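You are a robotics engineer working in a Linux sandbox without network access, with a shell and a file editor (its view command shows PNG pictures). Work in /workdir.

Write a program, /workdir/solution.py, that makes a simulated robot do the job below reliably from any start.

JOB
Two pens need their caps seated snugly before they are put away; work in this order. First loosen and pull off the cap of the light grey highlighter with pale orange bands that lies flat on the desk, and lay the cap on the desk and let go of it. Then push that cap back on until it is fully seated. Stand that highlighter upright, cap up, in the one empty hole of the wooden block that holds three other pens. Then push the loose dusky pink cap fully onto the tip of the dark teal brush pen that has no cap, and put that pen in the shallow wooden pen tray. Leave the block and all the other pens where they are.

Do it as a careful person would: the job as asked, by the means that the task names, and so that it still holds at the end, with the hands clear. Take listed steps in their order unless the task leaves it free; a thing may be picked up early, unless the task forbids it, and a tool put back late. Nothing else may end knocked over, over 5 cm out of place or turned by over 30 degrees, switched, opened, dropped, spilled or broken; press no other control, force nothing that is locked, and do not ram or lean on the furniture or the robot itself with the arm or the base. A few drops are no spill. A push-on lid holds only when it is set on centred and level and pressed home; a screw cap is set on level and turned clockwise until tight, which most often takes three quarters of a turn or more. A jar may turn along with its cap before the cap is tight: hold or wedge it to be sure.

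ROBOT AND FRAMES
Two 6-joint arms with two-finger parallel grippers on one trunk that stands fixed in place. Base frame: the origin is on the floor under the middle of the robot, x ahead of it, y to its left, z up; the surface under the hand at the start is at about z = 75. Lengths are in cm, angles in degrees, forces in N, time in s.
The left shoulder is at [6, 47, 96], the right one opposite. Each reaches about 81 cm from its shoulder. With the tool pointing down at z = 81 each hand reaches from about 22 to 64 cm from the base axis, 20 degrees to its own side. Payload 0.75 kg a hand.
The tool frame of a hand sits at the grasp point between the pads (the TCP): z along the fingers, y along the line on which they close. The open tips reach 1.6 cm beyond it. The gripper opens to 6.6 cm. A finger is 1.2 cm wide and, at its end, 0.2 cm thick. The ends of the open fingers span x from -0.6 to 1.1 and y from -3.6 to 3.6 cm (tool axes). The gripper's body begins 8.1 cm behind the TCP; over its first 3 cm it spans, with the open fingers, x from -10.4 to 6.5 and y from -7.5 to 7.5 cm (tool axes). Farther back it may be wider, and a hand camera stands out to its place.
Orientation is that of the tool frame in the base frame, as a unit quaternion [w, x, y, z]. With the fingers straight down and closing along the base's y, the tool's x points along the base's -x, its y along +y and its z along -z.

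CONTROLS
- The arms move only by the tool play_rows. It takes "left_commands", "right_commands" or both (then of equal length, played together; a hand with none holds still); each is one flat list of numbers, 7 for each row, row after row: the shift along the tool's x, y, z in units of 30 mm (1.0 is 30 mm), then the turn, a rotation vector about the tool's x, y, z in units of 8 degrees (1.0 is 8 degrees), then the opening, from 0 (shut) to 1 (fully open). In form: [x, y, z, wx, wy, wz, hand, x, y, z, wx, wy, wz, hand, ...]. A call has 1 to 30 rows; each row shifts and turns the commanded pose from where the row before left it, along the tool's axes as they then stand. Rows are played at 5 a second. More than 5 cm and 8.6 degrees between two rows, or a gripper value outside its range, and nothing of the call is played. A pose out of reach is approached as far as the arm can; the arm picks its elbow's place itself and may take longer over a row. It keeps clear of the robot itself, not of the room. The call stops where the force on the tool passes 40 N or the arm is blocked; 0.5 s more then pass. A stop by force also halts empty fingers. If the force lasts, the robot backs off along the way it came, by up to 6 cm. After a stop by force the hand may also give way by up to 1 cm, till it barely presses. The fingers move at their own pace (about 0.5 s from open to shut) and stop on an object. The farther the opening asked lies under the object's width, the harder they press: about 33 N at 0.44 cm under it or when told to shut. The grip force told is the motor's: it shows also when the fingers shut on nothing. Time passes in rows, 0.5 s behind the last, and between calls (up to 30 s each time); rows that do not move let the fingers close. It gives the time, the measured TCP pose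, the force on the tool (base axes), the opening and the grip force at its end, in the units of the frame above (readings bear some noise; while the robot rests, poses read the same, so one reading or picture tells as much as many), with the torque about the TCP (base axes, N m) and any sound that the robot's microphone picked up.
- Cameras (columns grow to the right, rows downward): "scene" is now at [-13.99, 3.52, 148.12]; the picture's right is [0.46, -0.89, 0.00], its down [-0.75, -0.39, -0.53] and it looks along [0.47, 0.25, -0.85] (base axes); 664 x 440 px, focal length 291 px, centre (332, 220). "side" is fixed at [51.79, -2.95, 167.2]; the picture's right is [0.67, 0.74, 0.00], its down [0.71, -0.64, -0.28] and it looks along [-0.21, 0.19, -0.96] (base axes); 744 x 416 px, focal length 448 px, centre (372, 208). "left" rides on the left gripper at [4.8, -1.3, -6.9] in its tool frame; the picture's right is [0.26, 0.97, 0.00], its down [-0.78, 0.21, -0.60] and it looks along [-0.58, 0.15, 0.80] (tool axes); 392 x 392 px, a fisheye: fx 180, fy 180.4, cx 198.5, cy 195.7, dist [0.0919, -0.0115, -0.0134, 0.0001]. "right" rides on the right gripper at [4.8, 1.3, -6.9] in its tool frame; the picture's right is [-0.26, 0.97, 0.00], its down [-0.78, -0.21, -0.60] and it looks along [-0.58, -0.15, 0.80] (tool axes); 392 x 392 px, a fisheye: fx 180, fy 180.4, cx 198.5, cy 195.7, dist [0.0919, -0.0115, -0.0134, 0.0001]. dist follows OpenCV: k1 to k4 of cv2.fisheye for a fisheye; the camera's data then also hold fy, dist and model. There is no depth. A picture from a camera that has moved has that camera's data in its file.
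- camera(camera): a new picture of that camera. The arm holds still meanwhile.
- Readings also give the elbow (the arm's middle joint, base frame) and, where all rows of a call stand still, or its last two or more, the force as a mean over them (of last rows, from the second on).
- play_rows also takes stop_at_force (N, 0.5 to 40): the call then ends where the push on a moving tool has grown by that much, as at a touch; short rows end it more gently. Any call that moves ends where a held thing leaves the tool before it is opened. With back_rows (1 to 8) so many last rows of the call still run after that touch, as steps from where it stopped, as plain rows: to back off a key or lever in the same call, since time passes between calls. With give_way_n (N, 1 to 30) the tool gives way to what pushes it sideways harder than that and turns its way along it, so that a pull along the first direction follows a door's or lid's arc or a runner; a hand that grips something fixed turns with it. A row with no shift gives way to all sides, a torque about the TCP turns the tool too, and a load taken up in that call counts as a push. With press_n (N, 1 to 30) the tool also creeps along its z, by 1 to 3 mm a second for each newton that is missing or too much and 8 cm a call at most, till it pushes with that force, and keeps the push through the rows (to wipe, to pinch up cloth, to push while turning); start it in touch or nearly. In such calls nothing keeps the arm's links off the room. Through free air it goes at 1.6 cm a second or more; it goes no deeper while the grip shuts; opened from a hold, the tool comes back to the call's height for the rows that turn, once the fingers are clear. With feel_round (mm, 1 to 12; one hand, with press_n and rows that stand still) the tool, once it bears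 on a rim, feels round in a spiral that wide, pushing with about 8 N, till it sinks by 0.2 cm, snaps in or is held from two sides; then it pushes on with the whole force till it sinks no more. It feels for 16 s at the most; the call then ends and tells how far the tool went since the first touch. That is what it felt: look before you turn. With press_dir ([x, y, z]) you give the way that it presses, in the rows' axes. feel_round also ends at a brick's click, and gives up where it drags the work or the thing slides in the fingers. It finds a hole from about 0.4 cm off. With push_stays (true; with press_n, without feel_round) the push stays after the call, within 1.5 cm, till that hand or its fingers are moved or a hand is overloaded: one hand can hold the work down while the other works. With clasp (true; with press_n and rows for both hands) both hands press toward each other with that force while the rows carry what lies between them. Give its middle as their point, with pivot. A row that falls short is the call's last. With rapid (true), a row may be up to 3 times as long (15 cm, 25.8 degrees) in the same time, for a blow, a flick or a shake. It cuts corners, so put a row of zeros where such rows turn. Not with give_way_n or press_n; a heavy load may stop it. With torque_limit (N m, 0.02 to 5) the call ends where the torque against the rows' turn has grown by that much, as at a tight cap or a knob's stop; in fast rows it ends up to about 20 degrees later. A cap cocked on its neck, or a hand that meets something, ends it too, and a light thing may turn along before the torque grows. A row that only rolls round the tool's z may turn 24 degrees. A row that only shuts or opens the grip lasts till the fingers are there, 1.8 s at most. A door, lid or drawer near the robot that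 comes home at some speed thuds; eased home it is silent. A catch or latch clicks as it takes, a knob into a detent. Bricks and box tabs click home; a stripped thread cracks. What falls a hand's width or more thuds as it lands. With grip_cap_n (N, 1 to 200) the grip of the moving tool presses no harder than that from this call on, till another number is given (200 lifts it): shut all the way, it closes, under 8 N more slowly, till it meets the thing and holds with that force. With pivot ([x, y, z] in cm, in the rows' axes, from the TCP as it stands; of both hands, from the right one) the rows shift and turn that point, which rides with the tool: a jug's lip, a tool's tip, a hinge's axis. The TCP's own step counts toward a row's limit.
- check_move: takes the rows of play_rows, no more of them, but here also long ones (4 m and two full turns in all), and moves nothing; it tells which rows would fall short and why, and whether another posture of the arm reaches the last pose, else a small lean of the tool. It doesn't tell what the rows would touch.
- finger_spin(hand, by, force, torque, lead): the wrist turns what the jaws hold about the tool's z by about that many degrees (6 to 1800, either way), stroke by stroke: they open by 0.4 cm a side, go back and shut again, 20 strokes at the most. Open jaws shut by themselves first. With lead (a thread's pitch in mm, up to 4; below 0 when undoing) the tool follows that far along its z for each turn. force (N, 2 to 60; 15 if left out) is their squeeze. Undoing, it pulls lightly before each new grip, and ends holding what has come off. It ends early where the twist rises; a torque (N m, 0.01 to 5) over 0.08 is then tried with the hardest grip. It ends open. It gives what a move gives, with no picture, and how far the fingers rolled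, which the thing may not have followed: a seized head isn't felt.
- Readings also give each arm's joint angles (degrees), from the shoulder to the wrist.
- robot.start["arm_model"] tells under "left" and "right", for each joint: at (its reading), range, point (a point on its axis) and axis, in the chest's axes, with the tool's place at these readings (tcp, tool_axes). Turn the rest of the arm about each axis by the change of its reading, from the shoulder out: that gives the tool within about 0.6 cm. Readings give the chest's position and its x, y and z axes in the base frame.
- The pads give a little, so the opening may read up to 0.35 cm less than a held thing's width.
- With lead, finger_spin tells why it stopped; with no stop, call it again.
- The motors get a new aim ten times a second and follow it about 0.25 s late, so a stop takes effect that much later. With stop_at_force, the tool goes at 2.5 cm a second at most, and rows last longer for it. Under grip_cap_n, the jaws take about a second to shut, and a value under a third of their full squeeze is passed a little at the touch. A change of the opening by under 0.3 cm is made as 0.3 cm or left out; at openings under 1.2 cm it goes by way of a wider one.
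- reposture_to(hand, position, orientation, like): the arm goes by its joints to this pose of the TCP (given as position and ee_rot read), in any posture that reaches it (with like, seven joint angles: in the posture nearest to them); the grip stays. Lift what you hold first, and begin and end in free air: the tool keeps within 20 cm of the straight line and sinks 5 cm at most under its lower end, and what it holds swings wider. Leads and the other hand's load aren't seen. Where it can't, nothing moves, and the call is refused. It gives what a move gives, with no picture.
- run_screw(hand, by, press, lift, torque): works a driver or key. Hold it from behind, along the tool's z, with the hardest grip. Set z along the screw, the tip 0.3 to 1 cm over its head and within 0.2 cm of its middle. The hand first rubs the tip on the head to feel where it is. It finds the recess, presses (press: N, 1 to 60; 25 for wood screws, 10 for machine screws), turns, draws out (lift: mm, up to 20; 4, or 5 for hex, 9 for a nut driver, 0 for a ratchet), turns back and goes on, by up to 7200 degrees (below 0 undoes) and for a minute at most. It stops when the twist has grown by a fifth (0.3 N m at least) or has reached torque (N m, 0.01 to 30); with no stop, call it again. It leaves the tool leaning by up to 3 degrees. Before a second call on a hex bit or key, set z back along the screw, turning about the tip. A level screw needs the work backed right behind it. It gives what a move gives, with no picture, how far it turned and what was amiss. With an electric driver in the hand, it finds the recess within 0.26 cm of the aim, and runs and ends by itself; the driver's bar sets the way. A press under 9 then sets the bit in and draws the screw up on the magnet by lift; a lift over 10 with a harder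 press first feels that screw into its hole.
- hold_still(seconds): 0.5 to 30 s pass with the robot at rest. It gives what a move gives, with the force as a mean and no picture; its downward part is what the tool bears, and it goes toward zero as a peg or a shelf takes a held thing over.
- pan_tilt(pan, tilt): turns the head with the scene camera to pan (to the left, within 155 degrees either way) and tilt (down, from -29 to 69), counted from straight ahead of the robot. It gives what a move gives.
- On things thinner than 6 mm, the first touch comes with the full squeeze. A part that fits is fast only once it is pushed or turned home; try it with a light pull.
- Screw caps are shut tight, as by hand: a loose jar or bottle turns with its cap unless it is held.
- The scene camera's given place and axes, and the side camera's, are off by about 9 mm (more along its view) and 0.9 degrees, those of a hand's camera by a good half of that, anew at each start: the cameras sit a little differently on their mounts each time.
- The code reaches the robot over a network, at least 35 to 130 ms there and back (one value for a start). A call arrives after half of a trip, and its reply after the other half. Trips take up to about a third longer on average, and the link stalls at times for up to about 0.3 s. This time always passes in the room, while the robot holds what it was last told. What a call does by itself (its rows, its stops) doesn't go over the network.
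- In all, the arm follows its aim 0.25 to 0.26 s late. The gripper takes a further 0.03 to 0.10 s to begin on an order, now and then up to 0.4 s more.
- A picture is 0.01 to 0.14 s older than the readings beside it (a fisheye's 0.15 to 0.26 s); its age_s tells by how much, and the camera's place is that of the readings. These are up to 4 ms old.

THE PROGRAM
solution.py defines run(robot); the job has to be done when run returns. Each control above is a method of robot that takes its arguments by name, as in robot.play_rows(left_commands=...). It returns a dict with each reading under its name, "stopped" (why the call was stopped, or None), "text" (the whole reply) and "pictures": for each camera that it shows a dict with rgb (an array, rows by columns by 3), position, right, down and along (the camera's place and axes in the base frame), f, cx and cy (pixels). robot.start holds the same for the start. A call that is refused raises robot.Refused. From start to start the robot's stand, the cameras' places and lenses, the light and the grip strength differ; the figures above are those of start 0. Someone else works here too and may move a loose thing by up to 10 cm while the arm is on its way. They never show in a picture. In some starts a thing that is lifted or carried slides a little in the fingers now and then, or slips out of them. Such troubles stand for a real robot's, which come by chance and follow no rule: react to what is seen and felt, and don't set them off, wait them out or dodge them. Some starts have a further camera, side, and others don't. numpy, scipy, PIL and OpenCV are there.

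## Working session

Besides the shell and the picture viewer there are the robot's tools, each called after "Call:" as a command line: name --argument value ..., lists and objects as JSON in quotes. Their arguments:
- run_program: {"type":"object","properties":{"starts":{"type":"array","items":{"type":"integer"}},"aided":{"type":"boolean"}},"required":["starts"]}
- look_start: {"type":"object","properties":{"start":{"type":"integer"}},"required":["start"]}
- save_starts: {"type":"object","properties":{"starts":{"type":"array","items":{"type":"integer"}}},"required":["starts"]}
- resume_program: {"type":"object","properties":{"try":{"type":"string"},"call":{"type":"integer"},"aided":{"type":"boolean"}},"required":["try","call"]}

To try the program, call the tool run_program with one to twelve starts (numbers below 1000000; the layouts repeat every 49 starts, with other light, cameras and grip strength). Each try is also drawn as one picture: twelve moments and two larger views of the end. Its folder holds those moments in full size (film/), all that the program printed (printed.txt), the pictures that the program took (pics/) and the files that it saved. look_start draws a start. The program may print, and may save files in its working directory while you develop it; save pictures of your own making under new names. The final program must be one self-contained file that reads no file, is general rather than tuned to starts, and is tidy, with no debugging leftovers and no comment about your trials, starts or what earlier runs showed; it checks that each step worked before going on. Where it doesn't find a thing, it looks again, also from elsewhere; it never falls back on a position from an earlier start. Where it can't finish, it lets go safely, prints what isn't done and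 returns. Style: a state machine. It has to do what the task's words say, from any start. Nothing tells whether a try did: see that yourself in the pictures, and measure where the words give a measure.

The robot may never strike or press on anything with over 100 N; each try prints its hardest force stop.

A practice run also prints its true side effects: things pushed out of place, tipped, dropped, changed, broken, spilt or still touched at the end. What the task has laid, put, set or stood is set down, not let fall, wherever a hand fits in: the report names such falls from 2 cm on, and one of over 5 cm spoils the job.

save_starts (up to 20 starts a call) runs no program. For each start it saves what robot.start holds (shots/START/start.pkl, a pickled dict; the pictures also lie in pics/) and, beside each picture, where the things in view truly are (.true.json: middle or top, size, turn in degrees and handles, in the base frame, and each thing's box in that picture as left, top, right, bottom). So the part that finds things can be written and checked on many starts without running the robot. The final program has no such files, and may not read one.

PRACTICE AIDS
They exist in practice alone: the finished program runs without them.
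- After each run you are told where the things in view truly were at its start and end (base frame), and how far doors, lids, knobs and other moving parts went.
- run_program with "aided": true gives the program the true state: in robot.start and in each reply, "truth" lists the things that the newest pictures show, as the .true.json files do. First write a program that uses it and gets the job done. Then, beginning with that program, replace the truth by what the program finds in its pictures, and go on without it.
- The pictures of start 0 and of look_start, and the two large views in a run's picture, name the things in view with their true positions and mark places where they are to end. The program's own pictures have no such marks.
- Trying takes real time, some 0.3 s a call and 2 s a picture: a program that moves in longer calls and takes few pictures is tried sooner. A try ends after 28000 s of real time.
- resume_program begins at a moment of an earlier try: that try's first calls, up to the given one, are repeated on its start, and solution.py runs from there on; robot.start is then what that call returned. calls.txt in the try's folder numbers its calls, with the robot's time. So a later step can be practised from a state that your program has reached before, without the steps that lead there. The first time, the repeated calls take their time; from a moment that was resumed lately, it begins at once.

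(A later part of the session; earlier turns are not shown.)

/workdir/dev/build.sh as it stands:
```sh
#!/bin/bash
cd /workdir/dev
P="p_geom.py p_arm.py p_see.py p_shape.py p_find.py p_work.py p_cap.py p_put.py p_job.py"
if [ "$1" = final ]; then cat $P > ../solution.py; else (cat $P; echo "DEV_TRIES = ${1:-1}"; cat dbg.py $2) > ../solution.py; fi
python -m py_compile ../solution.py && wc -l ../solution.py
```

```bash
cd /workdir/dev; cat p_cap.py
```

```text
# ---------------------------------------------------------------- pulling a cap off and pushing it on

Stance = namedtuple("Stance", "worth roll pose balls")
AT_MOUTH = (0.25, 0.25, 0.25, 0, 3, 3)
DEPTH_DOUBT = 0.6  # cm by which one camera alone may misjudge a pen's distance
PULLS, PUSHES = -np.r_[2:21], np.r_[4:13:2, 13:27]  # N
FIRM, TWIST = 12, rad(7)  # a cap that does not give under a firm force is twisted to and fro


class Capping:
    """One hand holds a pen and the other its cap, face to face over the desk."""

    def __init__(self, hands, pen, pen_arm):
        self.hands, self.rig, self.pen, self.cap = hands, hands.rig, pen, pen.cap
        self.pen_arm, self.cap_arm = pen_arm, hands.rig.other(pen_arm)
        self.mouth = mouth_shape(self.cap.pieces)
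        self.lead = np.zeros(3)  # how far beside the pen's axis the mouth is aimed, in the pen's frame

    def poses(self):
        return self.pen_arm.hand * self.pen.hold, self.cap_arm.hand * self.cap.hold

    def misfit(self):
        """The cap's mouth against the pen's shoulder: cm along the pen, cm aside, degrees of tilt."""
        pen, cap = self.poses()
        mouth = pen.local(cap.p) - self.lead
        return mouth[0], norm(mouth[1:]), angle_between(pen.R[:, 0], cap.R[:, 0])

    def joined(self):
        """Whether the cap in the one hand may be over the tip in the other."""
        if self.cap_arm.load is not self.cap:
            return False
        gap, aside, _ = self.misfit()
        return -6 < gap < self.pen.tip_length + 1 and aside < 3

    def hand_over(self):
        """A pen that has left its fingers may hang in the cap, and so counts as the load of the cap's hand."""
        pen = self.pen
        pen.hold, pen.first_hold, pen.capped, pen.in_doubt = self.cap.hold, self.cap.first_hold, True, True
        self.pen_arm.load, self.cap_arm.load = None, pen

    def stances(self, arm, frame, clearance):
        """The ways in which an arm can hold its part on an axis, rated by ease, room and the bare desk behind."""
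        hold = self.pen.hold if arm is self.pen_arm else self.cap.hold
        for roll in range(-60, 61, 15):
            pose = rolled(frame, roll)
            hand = pose * hold.inverse()
            q = arm.chain.posture(hand)
            margin = arm.chain.margin(q)
            if margin < 3:
                continue
            balls, eye = arm.balls(q, 2.0, loaded=False), (hand * arm.mount).p
            rays = frame.point(np.outer((-2, 1, 4, 7), EX)) - eye
            backdrop = np.minimum(clearance(eye + rays * (DESK - eye[2]) / rays[:, 2:]), 3).mean()
            room = min(self.rig.room(balls), 3.8)
            if height(balls) > 3.5 and room > 1.8:
                yield Stance(2.4 * min(margin, 20) + 0.3 * margin + 6 * backdrop + 4 * room, roll, pose, balls)

    def plan(self):
        """Poses of pen and cap, joined, that both arms reach well and that their cameras see from two sides."""
        clearance, best = self.hands.desk.clearance(), (-np.inf, None, None)
        for x, y, turn in product((35, 38, 41), range(-20, 5, 6), range(-20, 21, 10)):
            frame = level((x, y, DESK + 9), 90 * self.cap_arm.outward[1] + turn)
            for pen, cap in product(*(self.stances(arm, frame, clearance) for arm in (self.pen_arm, self.cap_arm))):
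                askew = abs(abs(pen.roll - cap.roll) - 90)
                worth = pen.worth + cap.worth + min(clearance(frame.p[None])[0], 8) - 0.15 * askew + self.hands.whim()
                if askew < 20 and worth > best[0] and ball_gap(pen.balls, cap.balls) > 1.2:
                    best = (worth, pen.pose, cap.pose)
        if best[1] is None:
            raise Trouble("there is no room for both hands to work")
        return best[1:]

    def shows_cap(self):
        """Whether the camera of the pen's hand shows the cap on the pen."""
        look = Look(self.rig, self.pen_arm)
        view, pose = look.views[self.pen_arm], look.loads[self.pen_arm].place()
        bare, capped = (view.climb(self.pen.forms[form][1], pose, IN_HAND)[0] for form in (False, True))
        return capped > bare - 0.12

    def clasp(self):
        """The empty hand takes hold of the cap that is on the pen."""
        rig, arm, pen, cap = self.rig, self.cap_arm, self.pen, self.cap
        cap.hold = hold_for(cap.grasp.places[0], cap.grasp.facing, 28)
        pen_pose, cap_pose = self.plan()
        rig.travel(self.pen_arm, pen_pose * pen.hold.inverse())
        if not self.shows_cap():
            pen.capped, pen.in_doubt = False, True
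            raise Trouble(f"the {cap.name} has come off the pen")
        rig.grip(arm, 5.0)
        rig.travel(arm, cap_pose.shifted(7 * cap_pose.R[:, 2]) * cap.hold.inverse())
        for above, width, slack in ((3, 4.5, FAR), (1.2, 3.0, NEAR), (-0.15, 3.0, NEAR), (-0.15, 2.2, NEAR)):
            look = Look(rig, self.pen_arm, arm)
            look.see_load(self.pen_arm)
            look.see(arm, pen.shape, look.loads[self.pen_arm], slack, 0.35, pen.name)
            look.keep()
            seat = upright(self.poses()[0], cap_pose.R[:, 2])
            rig.grip(arm, width)
            rig.move({arm: seat.shifted(above * seat.R[:, 2]) * cap.hold.inverse()}, 0.12, 2)
        rig.grip(arm, 0)
        if not arm.pinches:
            raise Trouble(f"the fingers missed the {cap.name}")
        cap.hold = cap.first_hold = centred(arm.hand.inverse() * self.poses()[0])
        arm.load, pen.capped, pen.in_doubt = cap, False, True

    def look(self, slack):
        """Each camera looks at what its hand holds, and the cap's also at the pen. Gives what shows of the cap, too."""
        pen_arm, cap_arm = self.pen_arm, self.cap_arm
        look, (pen, cap) = Look(self.rig, pen_arm, cap_arm), self.pen.with_cap_at(self.misfit()[0])
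        look.see_load(pen_arm, pen)
        look.see_load(cap_arm, cap)
        look.see(cap_arm, pen, look.loads[pen_arm], slack, 0.25, self.pen.name)
        return look, cap

    def gauge(self):
        """Finds a cap that sits deep in its fingers, by seeking its mouth along its own camera's line of sight."""
        look, cap = self.look(NEAR)[0], self.cap
        look.keep()
        thought, way = self.poses()[1], unit(self.cap_arm.mount.p - cap.hold.p)
        view, ray = look.views[self.pen_arm], self.cap_arm.hand.R @ way
        score, seen = best_of(view.climb(self.mouth, thought.shifted(by * ray), AT_MOUTH, seeds=300)
                              for by in (0, 0.6, 1.2, 1.8, 2.4))
        deeper = (seen.p - thought.p) @ ray - DEPTH_DOUBT
        if score > 0.45 and deeper > 0:
            cap.hold, cap.first_hold = cap.hold.shifted(deeper * way), cap.first_hold.shifted(deeper * way)

    def observe(self, slack=NEAR, close=True):
        """Both cameras look at both things. Gives the misfit, and whether both cameras saw it."""
        look, cap = self.look(slack)
        arm, body = self.pen_arm, look.loads[self.cap_arm]
        if close:
            at_mouth = self.misfit()[0] > self.pen.tip[-1][0] and look.see(arm, self.mouth, body, slack, 0.45)
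            look.see(arm, cap, body, AT_MOUTH if at_mouth else slack, 0.3)
        look.keep()
        shows = max(look.views[arm].rate(shape, body.place()) for shape in (cap, self.mouth))
        return *self.misfit(), close and shows > 0.25

    def mover(self):
        """The arm that is more at ease."""
        return max(self.rig.arms, key=lambda arm: arm.chain.margin(arm.q))

    def align(self, gap, free=True):
        """Brings pen and cap into line, the mouth so far from the shoulder."""
        arm, (pen, cap) = self.mover(), self.poses()
        seat = pen.shifted(pen.R @ (gap * EX + self.lead))
        own, other = (cap, seat) if arm is self.cap_arm else (seat, cap)
        goal = arm.hand.turned(turning(own.R[:, 0], other.R[:, 0]), own.p).shifted(other.p - own.p)
        self.rig.move({arm: goal}, 0.1, 3, free)

    def draw_apart(self, stays=None):
        """Draws the cap straight off the tip, starting from poses of the hands."""
        goals = dict(stays or {arm: arm.hand for arm in self.rig.arms})
        goals[self.cap_arm] = goals[self.cap_arm].shifted(self.poses()[0].R[:, 0] * (self.pen.tip_length + 2.5))
        self.rig.move(goals, free=False)

    def strain(self, forces, enough):
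        """The hands stay in place and push pen and cap together with growing forces, one step more than is enough."""
        rig, mover, pen = self.rig, self.mover(), self.poses()[0]
        axis, hand, stay = pen.R[:, 0], mover.hand, {arm: arm.q for arm in rig.arms}
        rig.sounds = ""
        with suppress(Stopped):
            for count, force in enumerate(forces):
                reached = enough()
                if abs(force) > FIRM and not reached:
                    twisted = hand.turned(rotation(axis * TWIST * (-1) ** count), pen.p)
                    stay[mover] = mover.chain.solve(twisted * mover.bias.inverse(), mover.q)[0]
                rig.play({arm: [arm.rest(stay[arm], force * way)] * 2
                          for arm, way in ((self.pen_arm, axis), (self.cap_arm, -axis))})
                if reached:
                    break
        return enough()

    def pull_off(self):
        stays = {arm: arm.hand for arm in self.rig.arms}
        if not self.strain(PULLS, lambda: "pop" in self.rig.sounds or self.misfit()[0] > 1.2):
            self.let_go()
            raise Trouble(f"the {self.cap.name} does not come off")
        self.draw_apart(stays)
        if self.observe(close=False)[0] < self.pen.tip_length:
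            raise Trouble(f"the {self.cap.name} is not clear of the pen")
        self.pen.in_doubt = False

    def meet(self):
        """Brings pen and cap face to face, the cap a little drawn back, so that its camera sees more of the pen."""
        pen_pose, cap_pose = self.plan()
        goals = {self.pen_arm: pen_pose * self.pen.hold.inverse(), self.cap_arm: cap_pose * self.cap.hold.inverse()}
        mover = max(goals, key=lambda arm: arm.chain.margin(arm.chain.posture(goals[arm])))
        apart = cap_pose.R @ [self.pen.tip_length + 2, 0, 3]
        goals[mover] = goals[mover].shifted(apart if mover is self.cap_arm else -apart)
        for arm in (self.rig.other(mover), mover):
            self.rig.travel(arm, goals[arm])
        self.observe(FAR, False)

    def aim_off(self):
        """Where the rim has caught on one side of the tip, the next push is aimed a little to the other."""
        pen, cap = self.poses()
        self.lead = 0.5 * self.lead - 0.07 * unit(pen.local(cap.p) * [0, 1, 1])

    def thread(self):
        """Slides the cap over the tip by sight: on while they are in line, back where the rim catches."""
        wanted = clear = self.pen.tip_length + 0.7
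        over_nib = self.pen.tip[-1][0] + 0.3
        self.pen.in_doubt, from_both_sides = True, False
        for _ in range(36):
            self.align(wanted, free=wanted >= over_nib)
            if wanted == clear and not from_both_sides:
                self.gauge()
            gap, aside, tilt, from_both_sides = self.observe()
            if gap < over_nib - 0.7:
                self.lead = np.zeros(3)
            elif wanted < over_nib - 0.7:
                self.aim_off()
            if gap < (0.7 if wanted > 0.1 else 1.05) and aside < 0.25:
                return
            if aside > 0.4:
                wanted = clear
            elif aside > 0.2 or gap > wanted + 0.45:
                wanted = min(gap + 0.5, clear)
            elif tilt < 2.5 and wanted > over_nib + 0.15:
                wanted = over_nib if aside < 0.17 and from_both_sides else wanted
            elif tilt < 2.5 and (wanted < over_nib or aside < 0.12 and from_both_sides):
                wanted = max(min(wanted, gap) - 1.2, 0.1)
        raise Trouble(f"the {self.cap.name} does not go over the tip")

    def press(self):
        """Pushes the cap home till it snaps, and leaves it on the pen."""
        rig = self.rig
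        for _ in range(3):
            ended = self.strain(PUSHES, lambda: "snap" in rig.sounds or self.misfit()[0] < -1.6)
            rig.play({arm: [arm.rest(arm.q)] * 2 for arm in rig.arms})
            snapped = "snap" in rig.sounds
            if ended and not snapped:
                raise Trouble(f"the {self.cap.name} has gone past the tip")
            if self.observe()[0] < 0.4 and snapped:
                self.let_go()
                self.pen.in_doubt = False
                return
            self.align(0.3, free=False)
        raise Trouble(f"the {self.cap.name} does not snap on")

    def let_go(self):
        """The cap stays on the pen, and its hand withdraws."""
        arm, away = self.cap_arm, self.poses()[1].R @ [0.4, 0, 1]
        arm.load, self.pen.capped = None, True
        self.rig.play({arm: [arm.rest(arm.q)] * 2 for arm in self.rig.arms})
        self.rig.grip(arm, 3.5)
        self.rig.move({arm: arm.hand.shifted(6 * away)}, free=False)
```

```bash
cd /workdir/dev; ./build.sh final; cp ../solution.py final_v4.py; cat p_geom.py p_arm.py
```

```text
2026 ../solution.py
"""Caps a highlighter and a brush pen, and puts them away.

The head camera finds the things. All fine work is done by sight of the hand cameras, which fit the outlines of the
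things to their pictures. The state machine is the class Job, at the end.
"""
from collections import Counter, namedtuple
from contextlib import suppress
from itertools import product

import cv2
import numpy as np
from scipy import ndimage
from scipy.spatial.transform import Rotation

SIDES = ("left", "right")
EX, EY, UP = np.eye(3)
PINCH = np.array([0.35, 0.0, 1.15])  # where a rod's axis passes between the fingertips, in the tool's frame
rad = np.radians


def norm(v):
    return float(np.linalg.norm(v))


def unit(v):
    v = np.asarray(v, float)
    return v / (np.linalg.norm(v, axis=-1, keepdims=True) + 1e-12)


def across(v, axis):
    """The part of v that is square to the unit vector axis."""
    return v - axis * (v @ axis)


def heading(degrees):
    return np.array([np.cos(rad(degrees)), np.sin(rad(degrees)), 0.0])


def angle_between(a, b):
    return float(np.degrees(np.arccos(np.clip(unit(a) @ unit(b), -1, 1))))


def rotation(vector):
    return cv2.Rodrigues(np.asarray(vector, float))[0]


def rotation_vector(matrix):
    return Rotation.from_matrix(matrix).as_rotvec()


def turning(a, b):
    """The smallest rotation that takes direction a to direction b."""
    return rotation(unit(np.cross(a, b)) * rad(angle_between(a, b)))


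class Pose:
    """A place p and an orientation R."""

    def __init__(self, p, R):
        self.p, self.R = np.array(p, float), np.array(R, float)

    def __mul__(self, other):
        return Pose(self.point(other.p), self.R @ other.R)

    def inverse(self):
        return Pose(-self.R.T @ self.p, self.R.T)

    def point(self, local):
        return np.asarray(local, float) @ self.R.T + self.p

    def local(self, point):
        return (np.asarray(point, float) - self.p) @ self.R

    def shifted(self, by):
        return Pose(self.p + by, self.R)

    def turned(self, by, about):
        return Pose(about + by @ (self.p - about), by @ self.R)

    def towards(self, other, share):
        turn = rotation_vector(self.R.T @ other.R)
        return Pose(self.p + share * (other.p - self.p), self.R @ rotation(share * turn))

    def gap(self, other):
        """Distance in cm and in degrees."""
        return norm(other.p - self.p), np.degrees(norm(rotation_vector(self.R.T @ other.R)))


HERE = Pose(np.zeros(3), np.eye(3))


class Chain:
    """Kinematics of one arm, in the base frame."""

    WEIGHTS = np.array([1, 1, 1, 20, 20, 20.0])

    def __init__(self, start, side):
        model = start["arm_model"][side]
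        chest = Pose(start["chest position"], np.array(start["chest axes"], float).T)
        self.used = [i for i, axis in enumerate(model["axis"]) if norm(axis) > 0.5]
        self.at = rad(np.array(model["at"])[self.used])
        self.limits = rad(np.array(model["range"])[self.used])
        self.points = chest.point(np.array(model["point"])[self.used])
        self.axes = unit(np.array(model["axis"])[self.used] @ chest.R.T)
        axes = Rotation.from_matrix(np.array(model["tool_axes"]).T).as_matrix()
        self.tool = chest * Pose(model["tcp"], axes)

    def links(self, q):
        """The tool's pose, and a point on and the axis of every joint."""
        R, t, points, axes = np.eye(3), np.zeros(3), [], []
        for axis, point, turn in zip(self.axes, self.points, q - self.at):
            points.append(R @ point + t)
            axes.append(R @ axis)
            step = rotation(axis * turn)
            t, R = t + R @ (point - step @ point), R @ step
        return Pose(t, R) * self.tool, np.array(points), np.array(axes)

    def pose(self, q):
        return self.links(q)[0]

    def jacobian(self, q):
        pose, points, axes = self.links(q)
        return pose, np.vstack([np.cross(axes, pose.p - points).T, axes.T])

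    def solve(self, goal, q):
        """Joint angles for a pose, iterated from q, and what is left of the error."""
        q = np.array(q, float)
        for _ in range(40):
            pose, J = self.jacobian(q)
            error = np.r_[goal.p - pose.p, rotation_vector(goal.R @ pose.R.T)] * self.WEIGHTS
            if norm(error) < 1e-3:
                break
            J = J * self.WEIGHTS[:, None]
            step = np.linalg.solve(J.T @ J + np.eye(6) * min(4.0, error @ error + 1e-3), J.T @ error)
            q += step * min(1.0, 0.5 / np.abs(step).max())
        return q, norm(error)

    def posture(self, goal):
        """The elbow-up, wrist-down joint angles for a pose, or None where it is out of reach."""
        shoulder, wrist = self.points[1], goal.point(self.tool.local(self.points[4]))
        out, was = wrist - shoulder, self.points[4] - shoulder
        if norm(out) > norm(self.points[2] - shoulder) + norm(self.points[4] - self.points[2]):
            return None
        swing = np.arctan2(np.cross(was, out)[2], was[:2] @ out[:2]) * self.axes[0][2]
        q = np.array([self.at[0] + swing, rad(30), rad(70), 0.0, rad(60), 0.0])
        turn = self.pose(q).R.T @ goal.R
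        q[5] = np.arctan2(turn[1, 0] - turn[0, 1], turn[0, 0] + turn[1, 1]) * np.sign(self.axes[5] @ self.tool.R[:, 2])
        q, error = self.solve(goal, q)
        if q[4] < 0:
            q, error = self.solve(goal, q * [1, 1, 1, 1, -1, 1] + [0, 0, 0, np.pi, 0, np.pi])
        return (q + np.pi) % (2 * np.pi) - np.pi if error < 0.05 else None

    def margin(self, q):
        """Degrees that the tool can turn before a joint is at its limit, the elbow stretched or the wrist straight."""
        if q is None:
            return -90.0
        to_limits = np.minimum(q - self.limits[:, 0], self.limits[:, 1] - q)
        to_limits[[3, 5]] *= abs(np.sin(q[4]))
        return float(np.degrees(min(*to_limits, q[2] - rad(22), q[4] - rad(15))))

    def allowed(self, q):
        return np.clip(q, self.limits[:, 0] + rad(2.5), self.limits[:, 1] - rad(2.5))


def grasp_frame(axis, approach, lean):
    """Tool axes for holding a rod whose axis points to the camera's side, that end leading by lean degrees."""
    approach = unit(across(np.asarray(approach, float), axis))
    z = np.cos(rad(lean)) * approach + np.sin(rad(lean)) * axis
    x = np.cos(rad(lean)) * axis - np.sin(rad(lean)) * approach
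    return np.column_stack([x, np.cross(z, x), z])


def camera_pose(picture):
    axes = np.array([picture["right"], picture["down"], picture["along"]], float).T
    return Pose(picture["position"], Rotation.from_matrix(axes).as_matrix())


def level(place, degrees):
    """A pose that is only turned about the vertical."""
    return Pose(place, rotation(UP * rad(degrees)))


def upright(pose, up):
    """The same rod, with its z axis rolled towards a direction."""
    x = pose.R[:, 0]
    z = unit(across(up, x))
    return Pose(pose.p, np.column_stack([x, np.cross(z, x), z]))


def rolled(pose, degrees):
    return pose * Pose(np.zeros(3), rotation(EX * rad(degrees)))


def slid(pose, by):
    return pose.shifted(by * pose.R[:, 0])


# ---------------------------------------------------------------- moving

DESK = 75.0
STICTION = rad([0.12, 0.95, 0.35, 0.12, 0.2, 0.12])
STIFFNESS = 100 * np.array([110, 200, 200, 55, 55, 55.0])  # N cm per radian
FINGER_BALLS = np.array([(0.35, 0.2, 1.1, 0.55), (0.2, 0.7, -0.5, 1.0), (0, 1.2, -2.2, 1.4), (0, 1.8, -4.6, 2.0)])
HAND_BALLS = np.array([(0, -5.5, -9.5, 2.3), (0, 0, -9.5, 2.3), (0, 5.5, -9.5, 2.3), (4.8, 0, -8.8, 2.8),
                       (-5.5, 0, -10, 1.6), (-9.0, 0, -9.5, 1.7), (0, 0, -14, 4.0)])
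LEEWAY = np.array([4.5, 4.0, 5.0])  # to obstacles, to the other arm and to the desk
DETOURS = ((0, 0), (3, 0), (0, 5), (6, 0), (4, 8), (10, 0), (14, 0), (10, 10), (18, 0), (22, 0), (20, 16))  # up, aside
PARKING = np.array([30, 0, 100.0])
OWN_STAND = (Pose([-11, 0, 42], np.eye(3)), np.array([30, 70, 42.0]))


class Trouble(Exception):
    """A step did not work out."""


class Stopped(Trouble):
    """The robot has ended a move early."""


class Arm:
    """One arm: what it reads, what it was last told, and what it holds."""

    def __init__(self, start, side):
        self.side, self.chain = side, Chain(start, side)
        self.outward = EY if side == "left" else -EY
        self.read(start)
        self.aim = self.q.copy()
        self.learnt = np.zeros((2, 6))
        self.opening = 1.0
        self.bias = HERE  # where the hand truly is, seen from where it is read
        self.mount = self.pose.inverse() * camera_pose(start["pictures"][side])
        self.load = None

    @property
    def hand(self):
        return self.pose * self.bias

    @property
    def pinches(self):
        """Whether the opening is that of fingers that have a pen or a cap across its middle."""
        return 0.8 < self.width < 1.7

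    @property
    def emptied(self):
        """Whether the load has left the fingers."""
        return self.load is not None and self.width < 0.4

    def read(self, reply):
        side = self.side
        w, x, y, z = reply[side + "_ee_rot"]
        self.pose = Pose(reply[side + "_position"], Rotation.from_quat([x, y, z, w]).as_matrix())
        self.angles = reply[side + "_joint angles"]
        self.q = self.chain.solve(self.pose, rad(np.array(self.angles)[self.chain.used]))[0]
        self.width = reply[side + "_gripper_width"]

    def balls(self, q, width=None, loaded=True):
        """Balls (x, y, z, radius) that cover the forearm, the hand and what it holds."""
        pose, points, _ = self.chain.links(q)
        fingers = FINGER_BALLS + [0, (self.width if width is None else width) / 2, 0, 0]
        own = np.vstack([fingers, fingers * [1, -1, 1, 1], HAND_BALLS])
        if self.load and loaded:
            own = np.vstack([own, self.load.balls(self.load.hold)])
        forearm = np.c_[np.linspace(points[4], points[2], 6), np.full(6, 4.0)]
        return np.vstack([np.c_[pose.point(own[:, :3]), own[:, 3]], forearm])

    def rows(self, aims):
        """Rows of play_rows that take the commanded pose through these joint angles."""
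        rows, pose = [], self.chain.pose(self.aim)
        for q in aims:
            following = self.chain.pose(q)
            step = pose.inverse() * following
            rows.append([*(step.p / 3.0), *(np.degrees(rotation_vector(step.R)) / 8.0), self.opening])
            pose = following
        return rows

    def line(self, q, goal):
        """Joint angles along the straight way from q to a pose as read."""
        start, path = self.chain.pose(q), [q]
        far, turn = start.gap(goal)
        count = int(max(far / 1.5, turn / 5.0, min(far / 0.3, 5))) + 1
        for k in range(1, count + 1):
            q, error = self.chain.solve(start.towards(goal, k / count), path[-1])
            if error > 0.1 or self.chain.margin(q) < -10:
                raise Trouble(f"the {self.side} arm cannot reach that far")
            path.append(q)
        return path

    def band(self, q):
        """How far the command must lie under and over each joint's angle before the joint gives."""
        points = self.chain.links(q)[1]
        load = norm((points[4] - points[1])[:2]) - 31.0
        band = np.array([-STICTION, STICTION]) + self.learnt
        band[:, 1] -= load * rad([0.055, 0.028])
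        return band

    def rest(self, q, push=(0, 0, 0)):
        """The command under which the joints stay at q while the hand exerts a force."""
        return q + self.band(q).mean(axis=0) + np.asarray(push) @ self.chain.jacobian(q)[1][:3] / STIFFNESS

    def aims_along(self, path):
        """Commands that first take up each joint's friction and then lead it by that, so that it follows the path."""
        aims, rates = [], self.rates(path)
        for q, rate in zip([path[0]] + path, [rates[0]] * 2 + list(rates)):
            low, high = self.band(q)
            aims.append(q + low + (high - low) * np.clip(0.5 + rate / rad(0.08), 0, 1))
        return aims

    @staticmethod
    def rates(path):
        return np.diff(path, axis=0) * min(len(path) - 1, 6)

    def learn(self, path):
        """Adjusts the friction band by how far the joints fell short of a path's end."""
        short = np.clip(path[-1] - self.q, -rad(0.8), rad(0.8))
        for joint, (last, whole) in enumerate(zip(self.rates(path)[-1], path[-1] - path[0])):
            if joint not in (1, 2):
                self.learnt[:, joint] += 0.35 * short[joint]
            elif abs(last) > rad(0.04):
                stuck = abs(whole) > rad(0.1) and abs(self.q[joint] - path[0][joint]) < 0.35 * abs(whole)
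                self.learnt[int(last > 0), joint] += 0.6 * short[joint] + stuck * np.sign(last) * rad(0.12)
        middle, half = self.learnt.mean(axis=0), (self.learnt[1] - self.learnt[0]) / 2
        self.learnt = middle + np.outer([-1, 1], np.clip(half, -0.5 * STICTION, STICTION))


def ball_gap(some, others):
    return float((np.linalg.norm(some[:, None, :3] - others[:, :3], axis=2) - some[:, 3:] - others[:, 3]).min())


def box_gap(balls, pose, half):
    out = np.abs(pose.local(balls[:, :3])) - half
    return float((np.linalg.norm(np.maximum(out, 0), axis=1) + np.minimum(out.max(1), 0) - balls[:, 3]).min())


def height(balls):
    return float((balls[:, 2] - balls[:, 3]).min()) - DESK


class Rig:
    """Moves the arms by their readings, making up for friction and give in the joints."""

    def __init__(self, robot, boxes):
        self.robot, self.boxes = robot, boxes
        self.left, self.right = self.arms = [Arm(robot.start, side) for side in SIDES]
        self.sounds = ""
        self.berth = 1.5  # cm kept from the robot's own stand

    def other(self, arm):
        return self.right if arm is self.left else self.left

    def read(self, reply):
        for arm in self.arms:
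            arm.read(reply)
        self.sounds += "".join(line for line in reply["text"].splitlines() if line.startswith("heard"))
        return reply

    def room(self, balls, but=None):
        gaps = [box_gap(balls, *box) for name, box in self.boxes.items() if name != but]
        return min(box_gap(balls, *OWN_STAND) - self.berth, *gaps)

    def play(self, aims):
        """Plays lists of commanded joint angles, {arm: aims}."""
        count = max(len(path) for path in aims.values())
        aims = {arm: [arm.aim] + list(path) + [path[-1]] * (count - len(path)) for arm, path in aims.items()}
        fine = {arm: [] for arm in aims}
        for k in range(count):
            gaps = [arm.chain.pose(path[k]).gap(arm.chain.pose(path[k + 1])) for arm, path in aims.items()]
            parts = int(max(max(far / 3.0, turn / 7.0) for far, turn in gaps)) + 1
            for arm, path in aims.items():
                fine[arm] += list(arm.chain.allowed(np.linspace(path[k], path[k + 1], parts + 1)[1:]))
        for first in range(0, len(next(iter(fine.values()))), 30):
            commands = {arm.side + "_commands": np.ravel(arm.rows(path[first:first + 30])).tolist()
                        for arm, path in fine.items()}
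            reply = self.read(self.robot.play_rows(**commands))
            for arm, path in fine.items():
                arm.aim = path[first:first + 30][-1]
            self.check(reply)

    def check(self, reply):
        """Raises Trouble where a move has lost its load or ended early."""
        ended = reply["stopped"] or "out of reach" in reply["text"] and "it led out of reach"
        if ended:
            self.berth += 0.6 * ("robot's body" in reply["text"])
            for arm in self.arms:
                self.stay(arm)
        for arm in self.arms:
            if arm.emptied:
                raise Trouble(f"the {arm.load.name} slipped out of the fingers")
        if ended:
            raise Stopped(f"a move ended early: {ended}")

    def stay(self, arm):
        """Commands an arm to be where it is, so that later rows start from a known pose."""
        arm.aim = arm.rest(arm.q)
        pose = arm.chain.pose(arm.aim)
        with suppress(self.robot.Refused):
            self.read(self.robot.reposture_to(hand=arm.side, position=pose.p.tolist(), like=list(arm.angles),
                                              orientation=np.roll(Rotation.from_matrix(pose.R).as_quat(), 1).tolist()))

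    def follow(self, paths, free=True):
        """Follows paths of joint angles, {arm: path}, and ends with the joints unloaded."""
        aims = {}
        for arm, path in paths.items():
            lead = arm.aims_along(path)
            aims[arm] = lead + [lead[-1], lead[-1], arm.rest(path[-1])]
        self.play(aims)
        if free:
            for arm, path in paths.items():
                arm.learn(path)

    def move(self, goals, within=0.3, tries=1, free=True):
        """Moves hands straight to poses, {arm: pose}, and corrects until they are read within so many cm."""
        for _ in range(tries):
            self.follow({arm: arm.line(arm.q, goal * arm.bias.inverse()) for arm, goal in goals.items()}, free)
            goals = {arm: goal for arm, goal in goals.items()
                     if norm(arm.hand.point(PINCH) - goal.point(PINCH)) > within}
            if not goals:
                break

    def travel(self, arm, goal, onward=None):
        """Takes a hand to a distant pose, on the lowest clear way. The other one also makes room for a pose onward."""
        end, later, other = arm.chain.posture(goal), arm.chain.posture(onward or goal), self.other(arm)
        if end is None or later is None:
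            raise Trouble(f"the {arm.side} arm cannot reach that far")
        space = np.vstack([arm.balls(end), arm.balls(later)])
        if ball_gap(space, other.balls(other.q)) < (4.5 if onward else 1.5):
            self.step_aside(other, space)
        others = other.balls(other.q)

        def shortfall(path):
            """By how much a path comes too near anything. Close to its ends it may be as near as they are."""
            balls = [arm.balls(q) for q in path]
            leeway = np.array([(self.room(now), ball_gap(now, others), height(now)) for now in balls])
            gone = np.array([[norm(now[0] - end[0]) for end in (balls[0], balls[-1])] for now in balls])
            needed = np.minimum(leeway[0] + 0.2 * gone[:, :1], leeway[-1] + 0.2 * gone[:, 1:])
            return float((np.minimum(needed, LEEWAY) - leeway).max())

        least, best = np.inf, None
        for lift, aside in DETOURS:
            by = lift * UP + aside * arm.outward
            try:
                out, back = arm.line(arm.q, arm.pose.shifted(by)), arm.line(end, goal.shifted(by))
            except Trouble:
                continue
            count = int(np.abs(back[-1] - out[-1]).max() / rad(6)) + 2
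            path = out[:-1] + list(np.linspace(out[-1], back[-1], count)) + back[-2::-1]
            least, best = min((least, best), (shortfall(path), path), key=lambda way: way[0])
            if least < 0.4:
                break
        if least > 2.5:
            raise Trouble(f"the {arm.side} arm has no clear way")
        arm.bias = HERE
        self.follow({arm: best})

    def step_aside(self, arm, balls):
        """Takes a hand out of the space that some balls fill."""
        for aside, back, lift in sorted(product((4, 8, 14, 22), (0, 8), (0, 5, 14)), key=norm):
            goal = arm.pose.shifted(aside * arm.outward - back * EX + lift * UP)
            q = arm.chain.posture(goal)
            if arm.chain.margin(q) > 0 and ball_gap(arm.balls(q), balls) > 5 and self.room(arm.balls(q)) > 3:
                return self.travel(arm, goal)
        return self.park(arm)

    def withdraw(self, arm):
        """Draws an empty hand back from whatever may be between its fingers."""
        if height(arm.balls(arm.q)) < 12:
            self.grip(arm, max(6.6 * arm.opening, 2.8))
            with suppress(Trouble):
                self.move({arm: arm.hand.shifted(-5 * arm.hand.R[:, 2])}, free=False)

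    def park(self, arm):
        goal = Pose(PARKING + 42 * arm.outward, grasp_frame(-EX, -UP, 0))
        if norm(arm.pose.p - goal.p) > 3:
            self.travel(arm, goal)

    def grip(self, arm, width):
        opening = float(np.clip(width / 6.6, 0, 1))
        if opening != arm.opening:
            arm.opening = opening
            self.play({arm: [arm.aim] * 4})

    def touch_down(self, arm, goal, deepest):
        """Lowers a hand through a pose till it rests on something. Tells whether it met anything."""
        for below in np.arange(goal.p[2] - arm.hand.p[2] + 0.8, deepest, 0.45):
            aim, before = goal.shifted(-below * UP), arm.hand.p[2]
            self.move({arm: aim}, free=False)
            if arm.hand.p[2] - aim.p[2] > 0.35 and before - arm.hand.p[2] < 0.18 and below > -1.8:
                self.play({arm: [arm.rest(arm.q)]})
                return True
        return False
```

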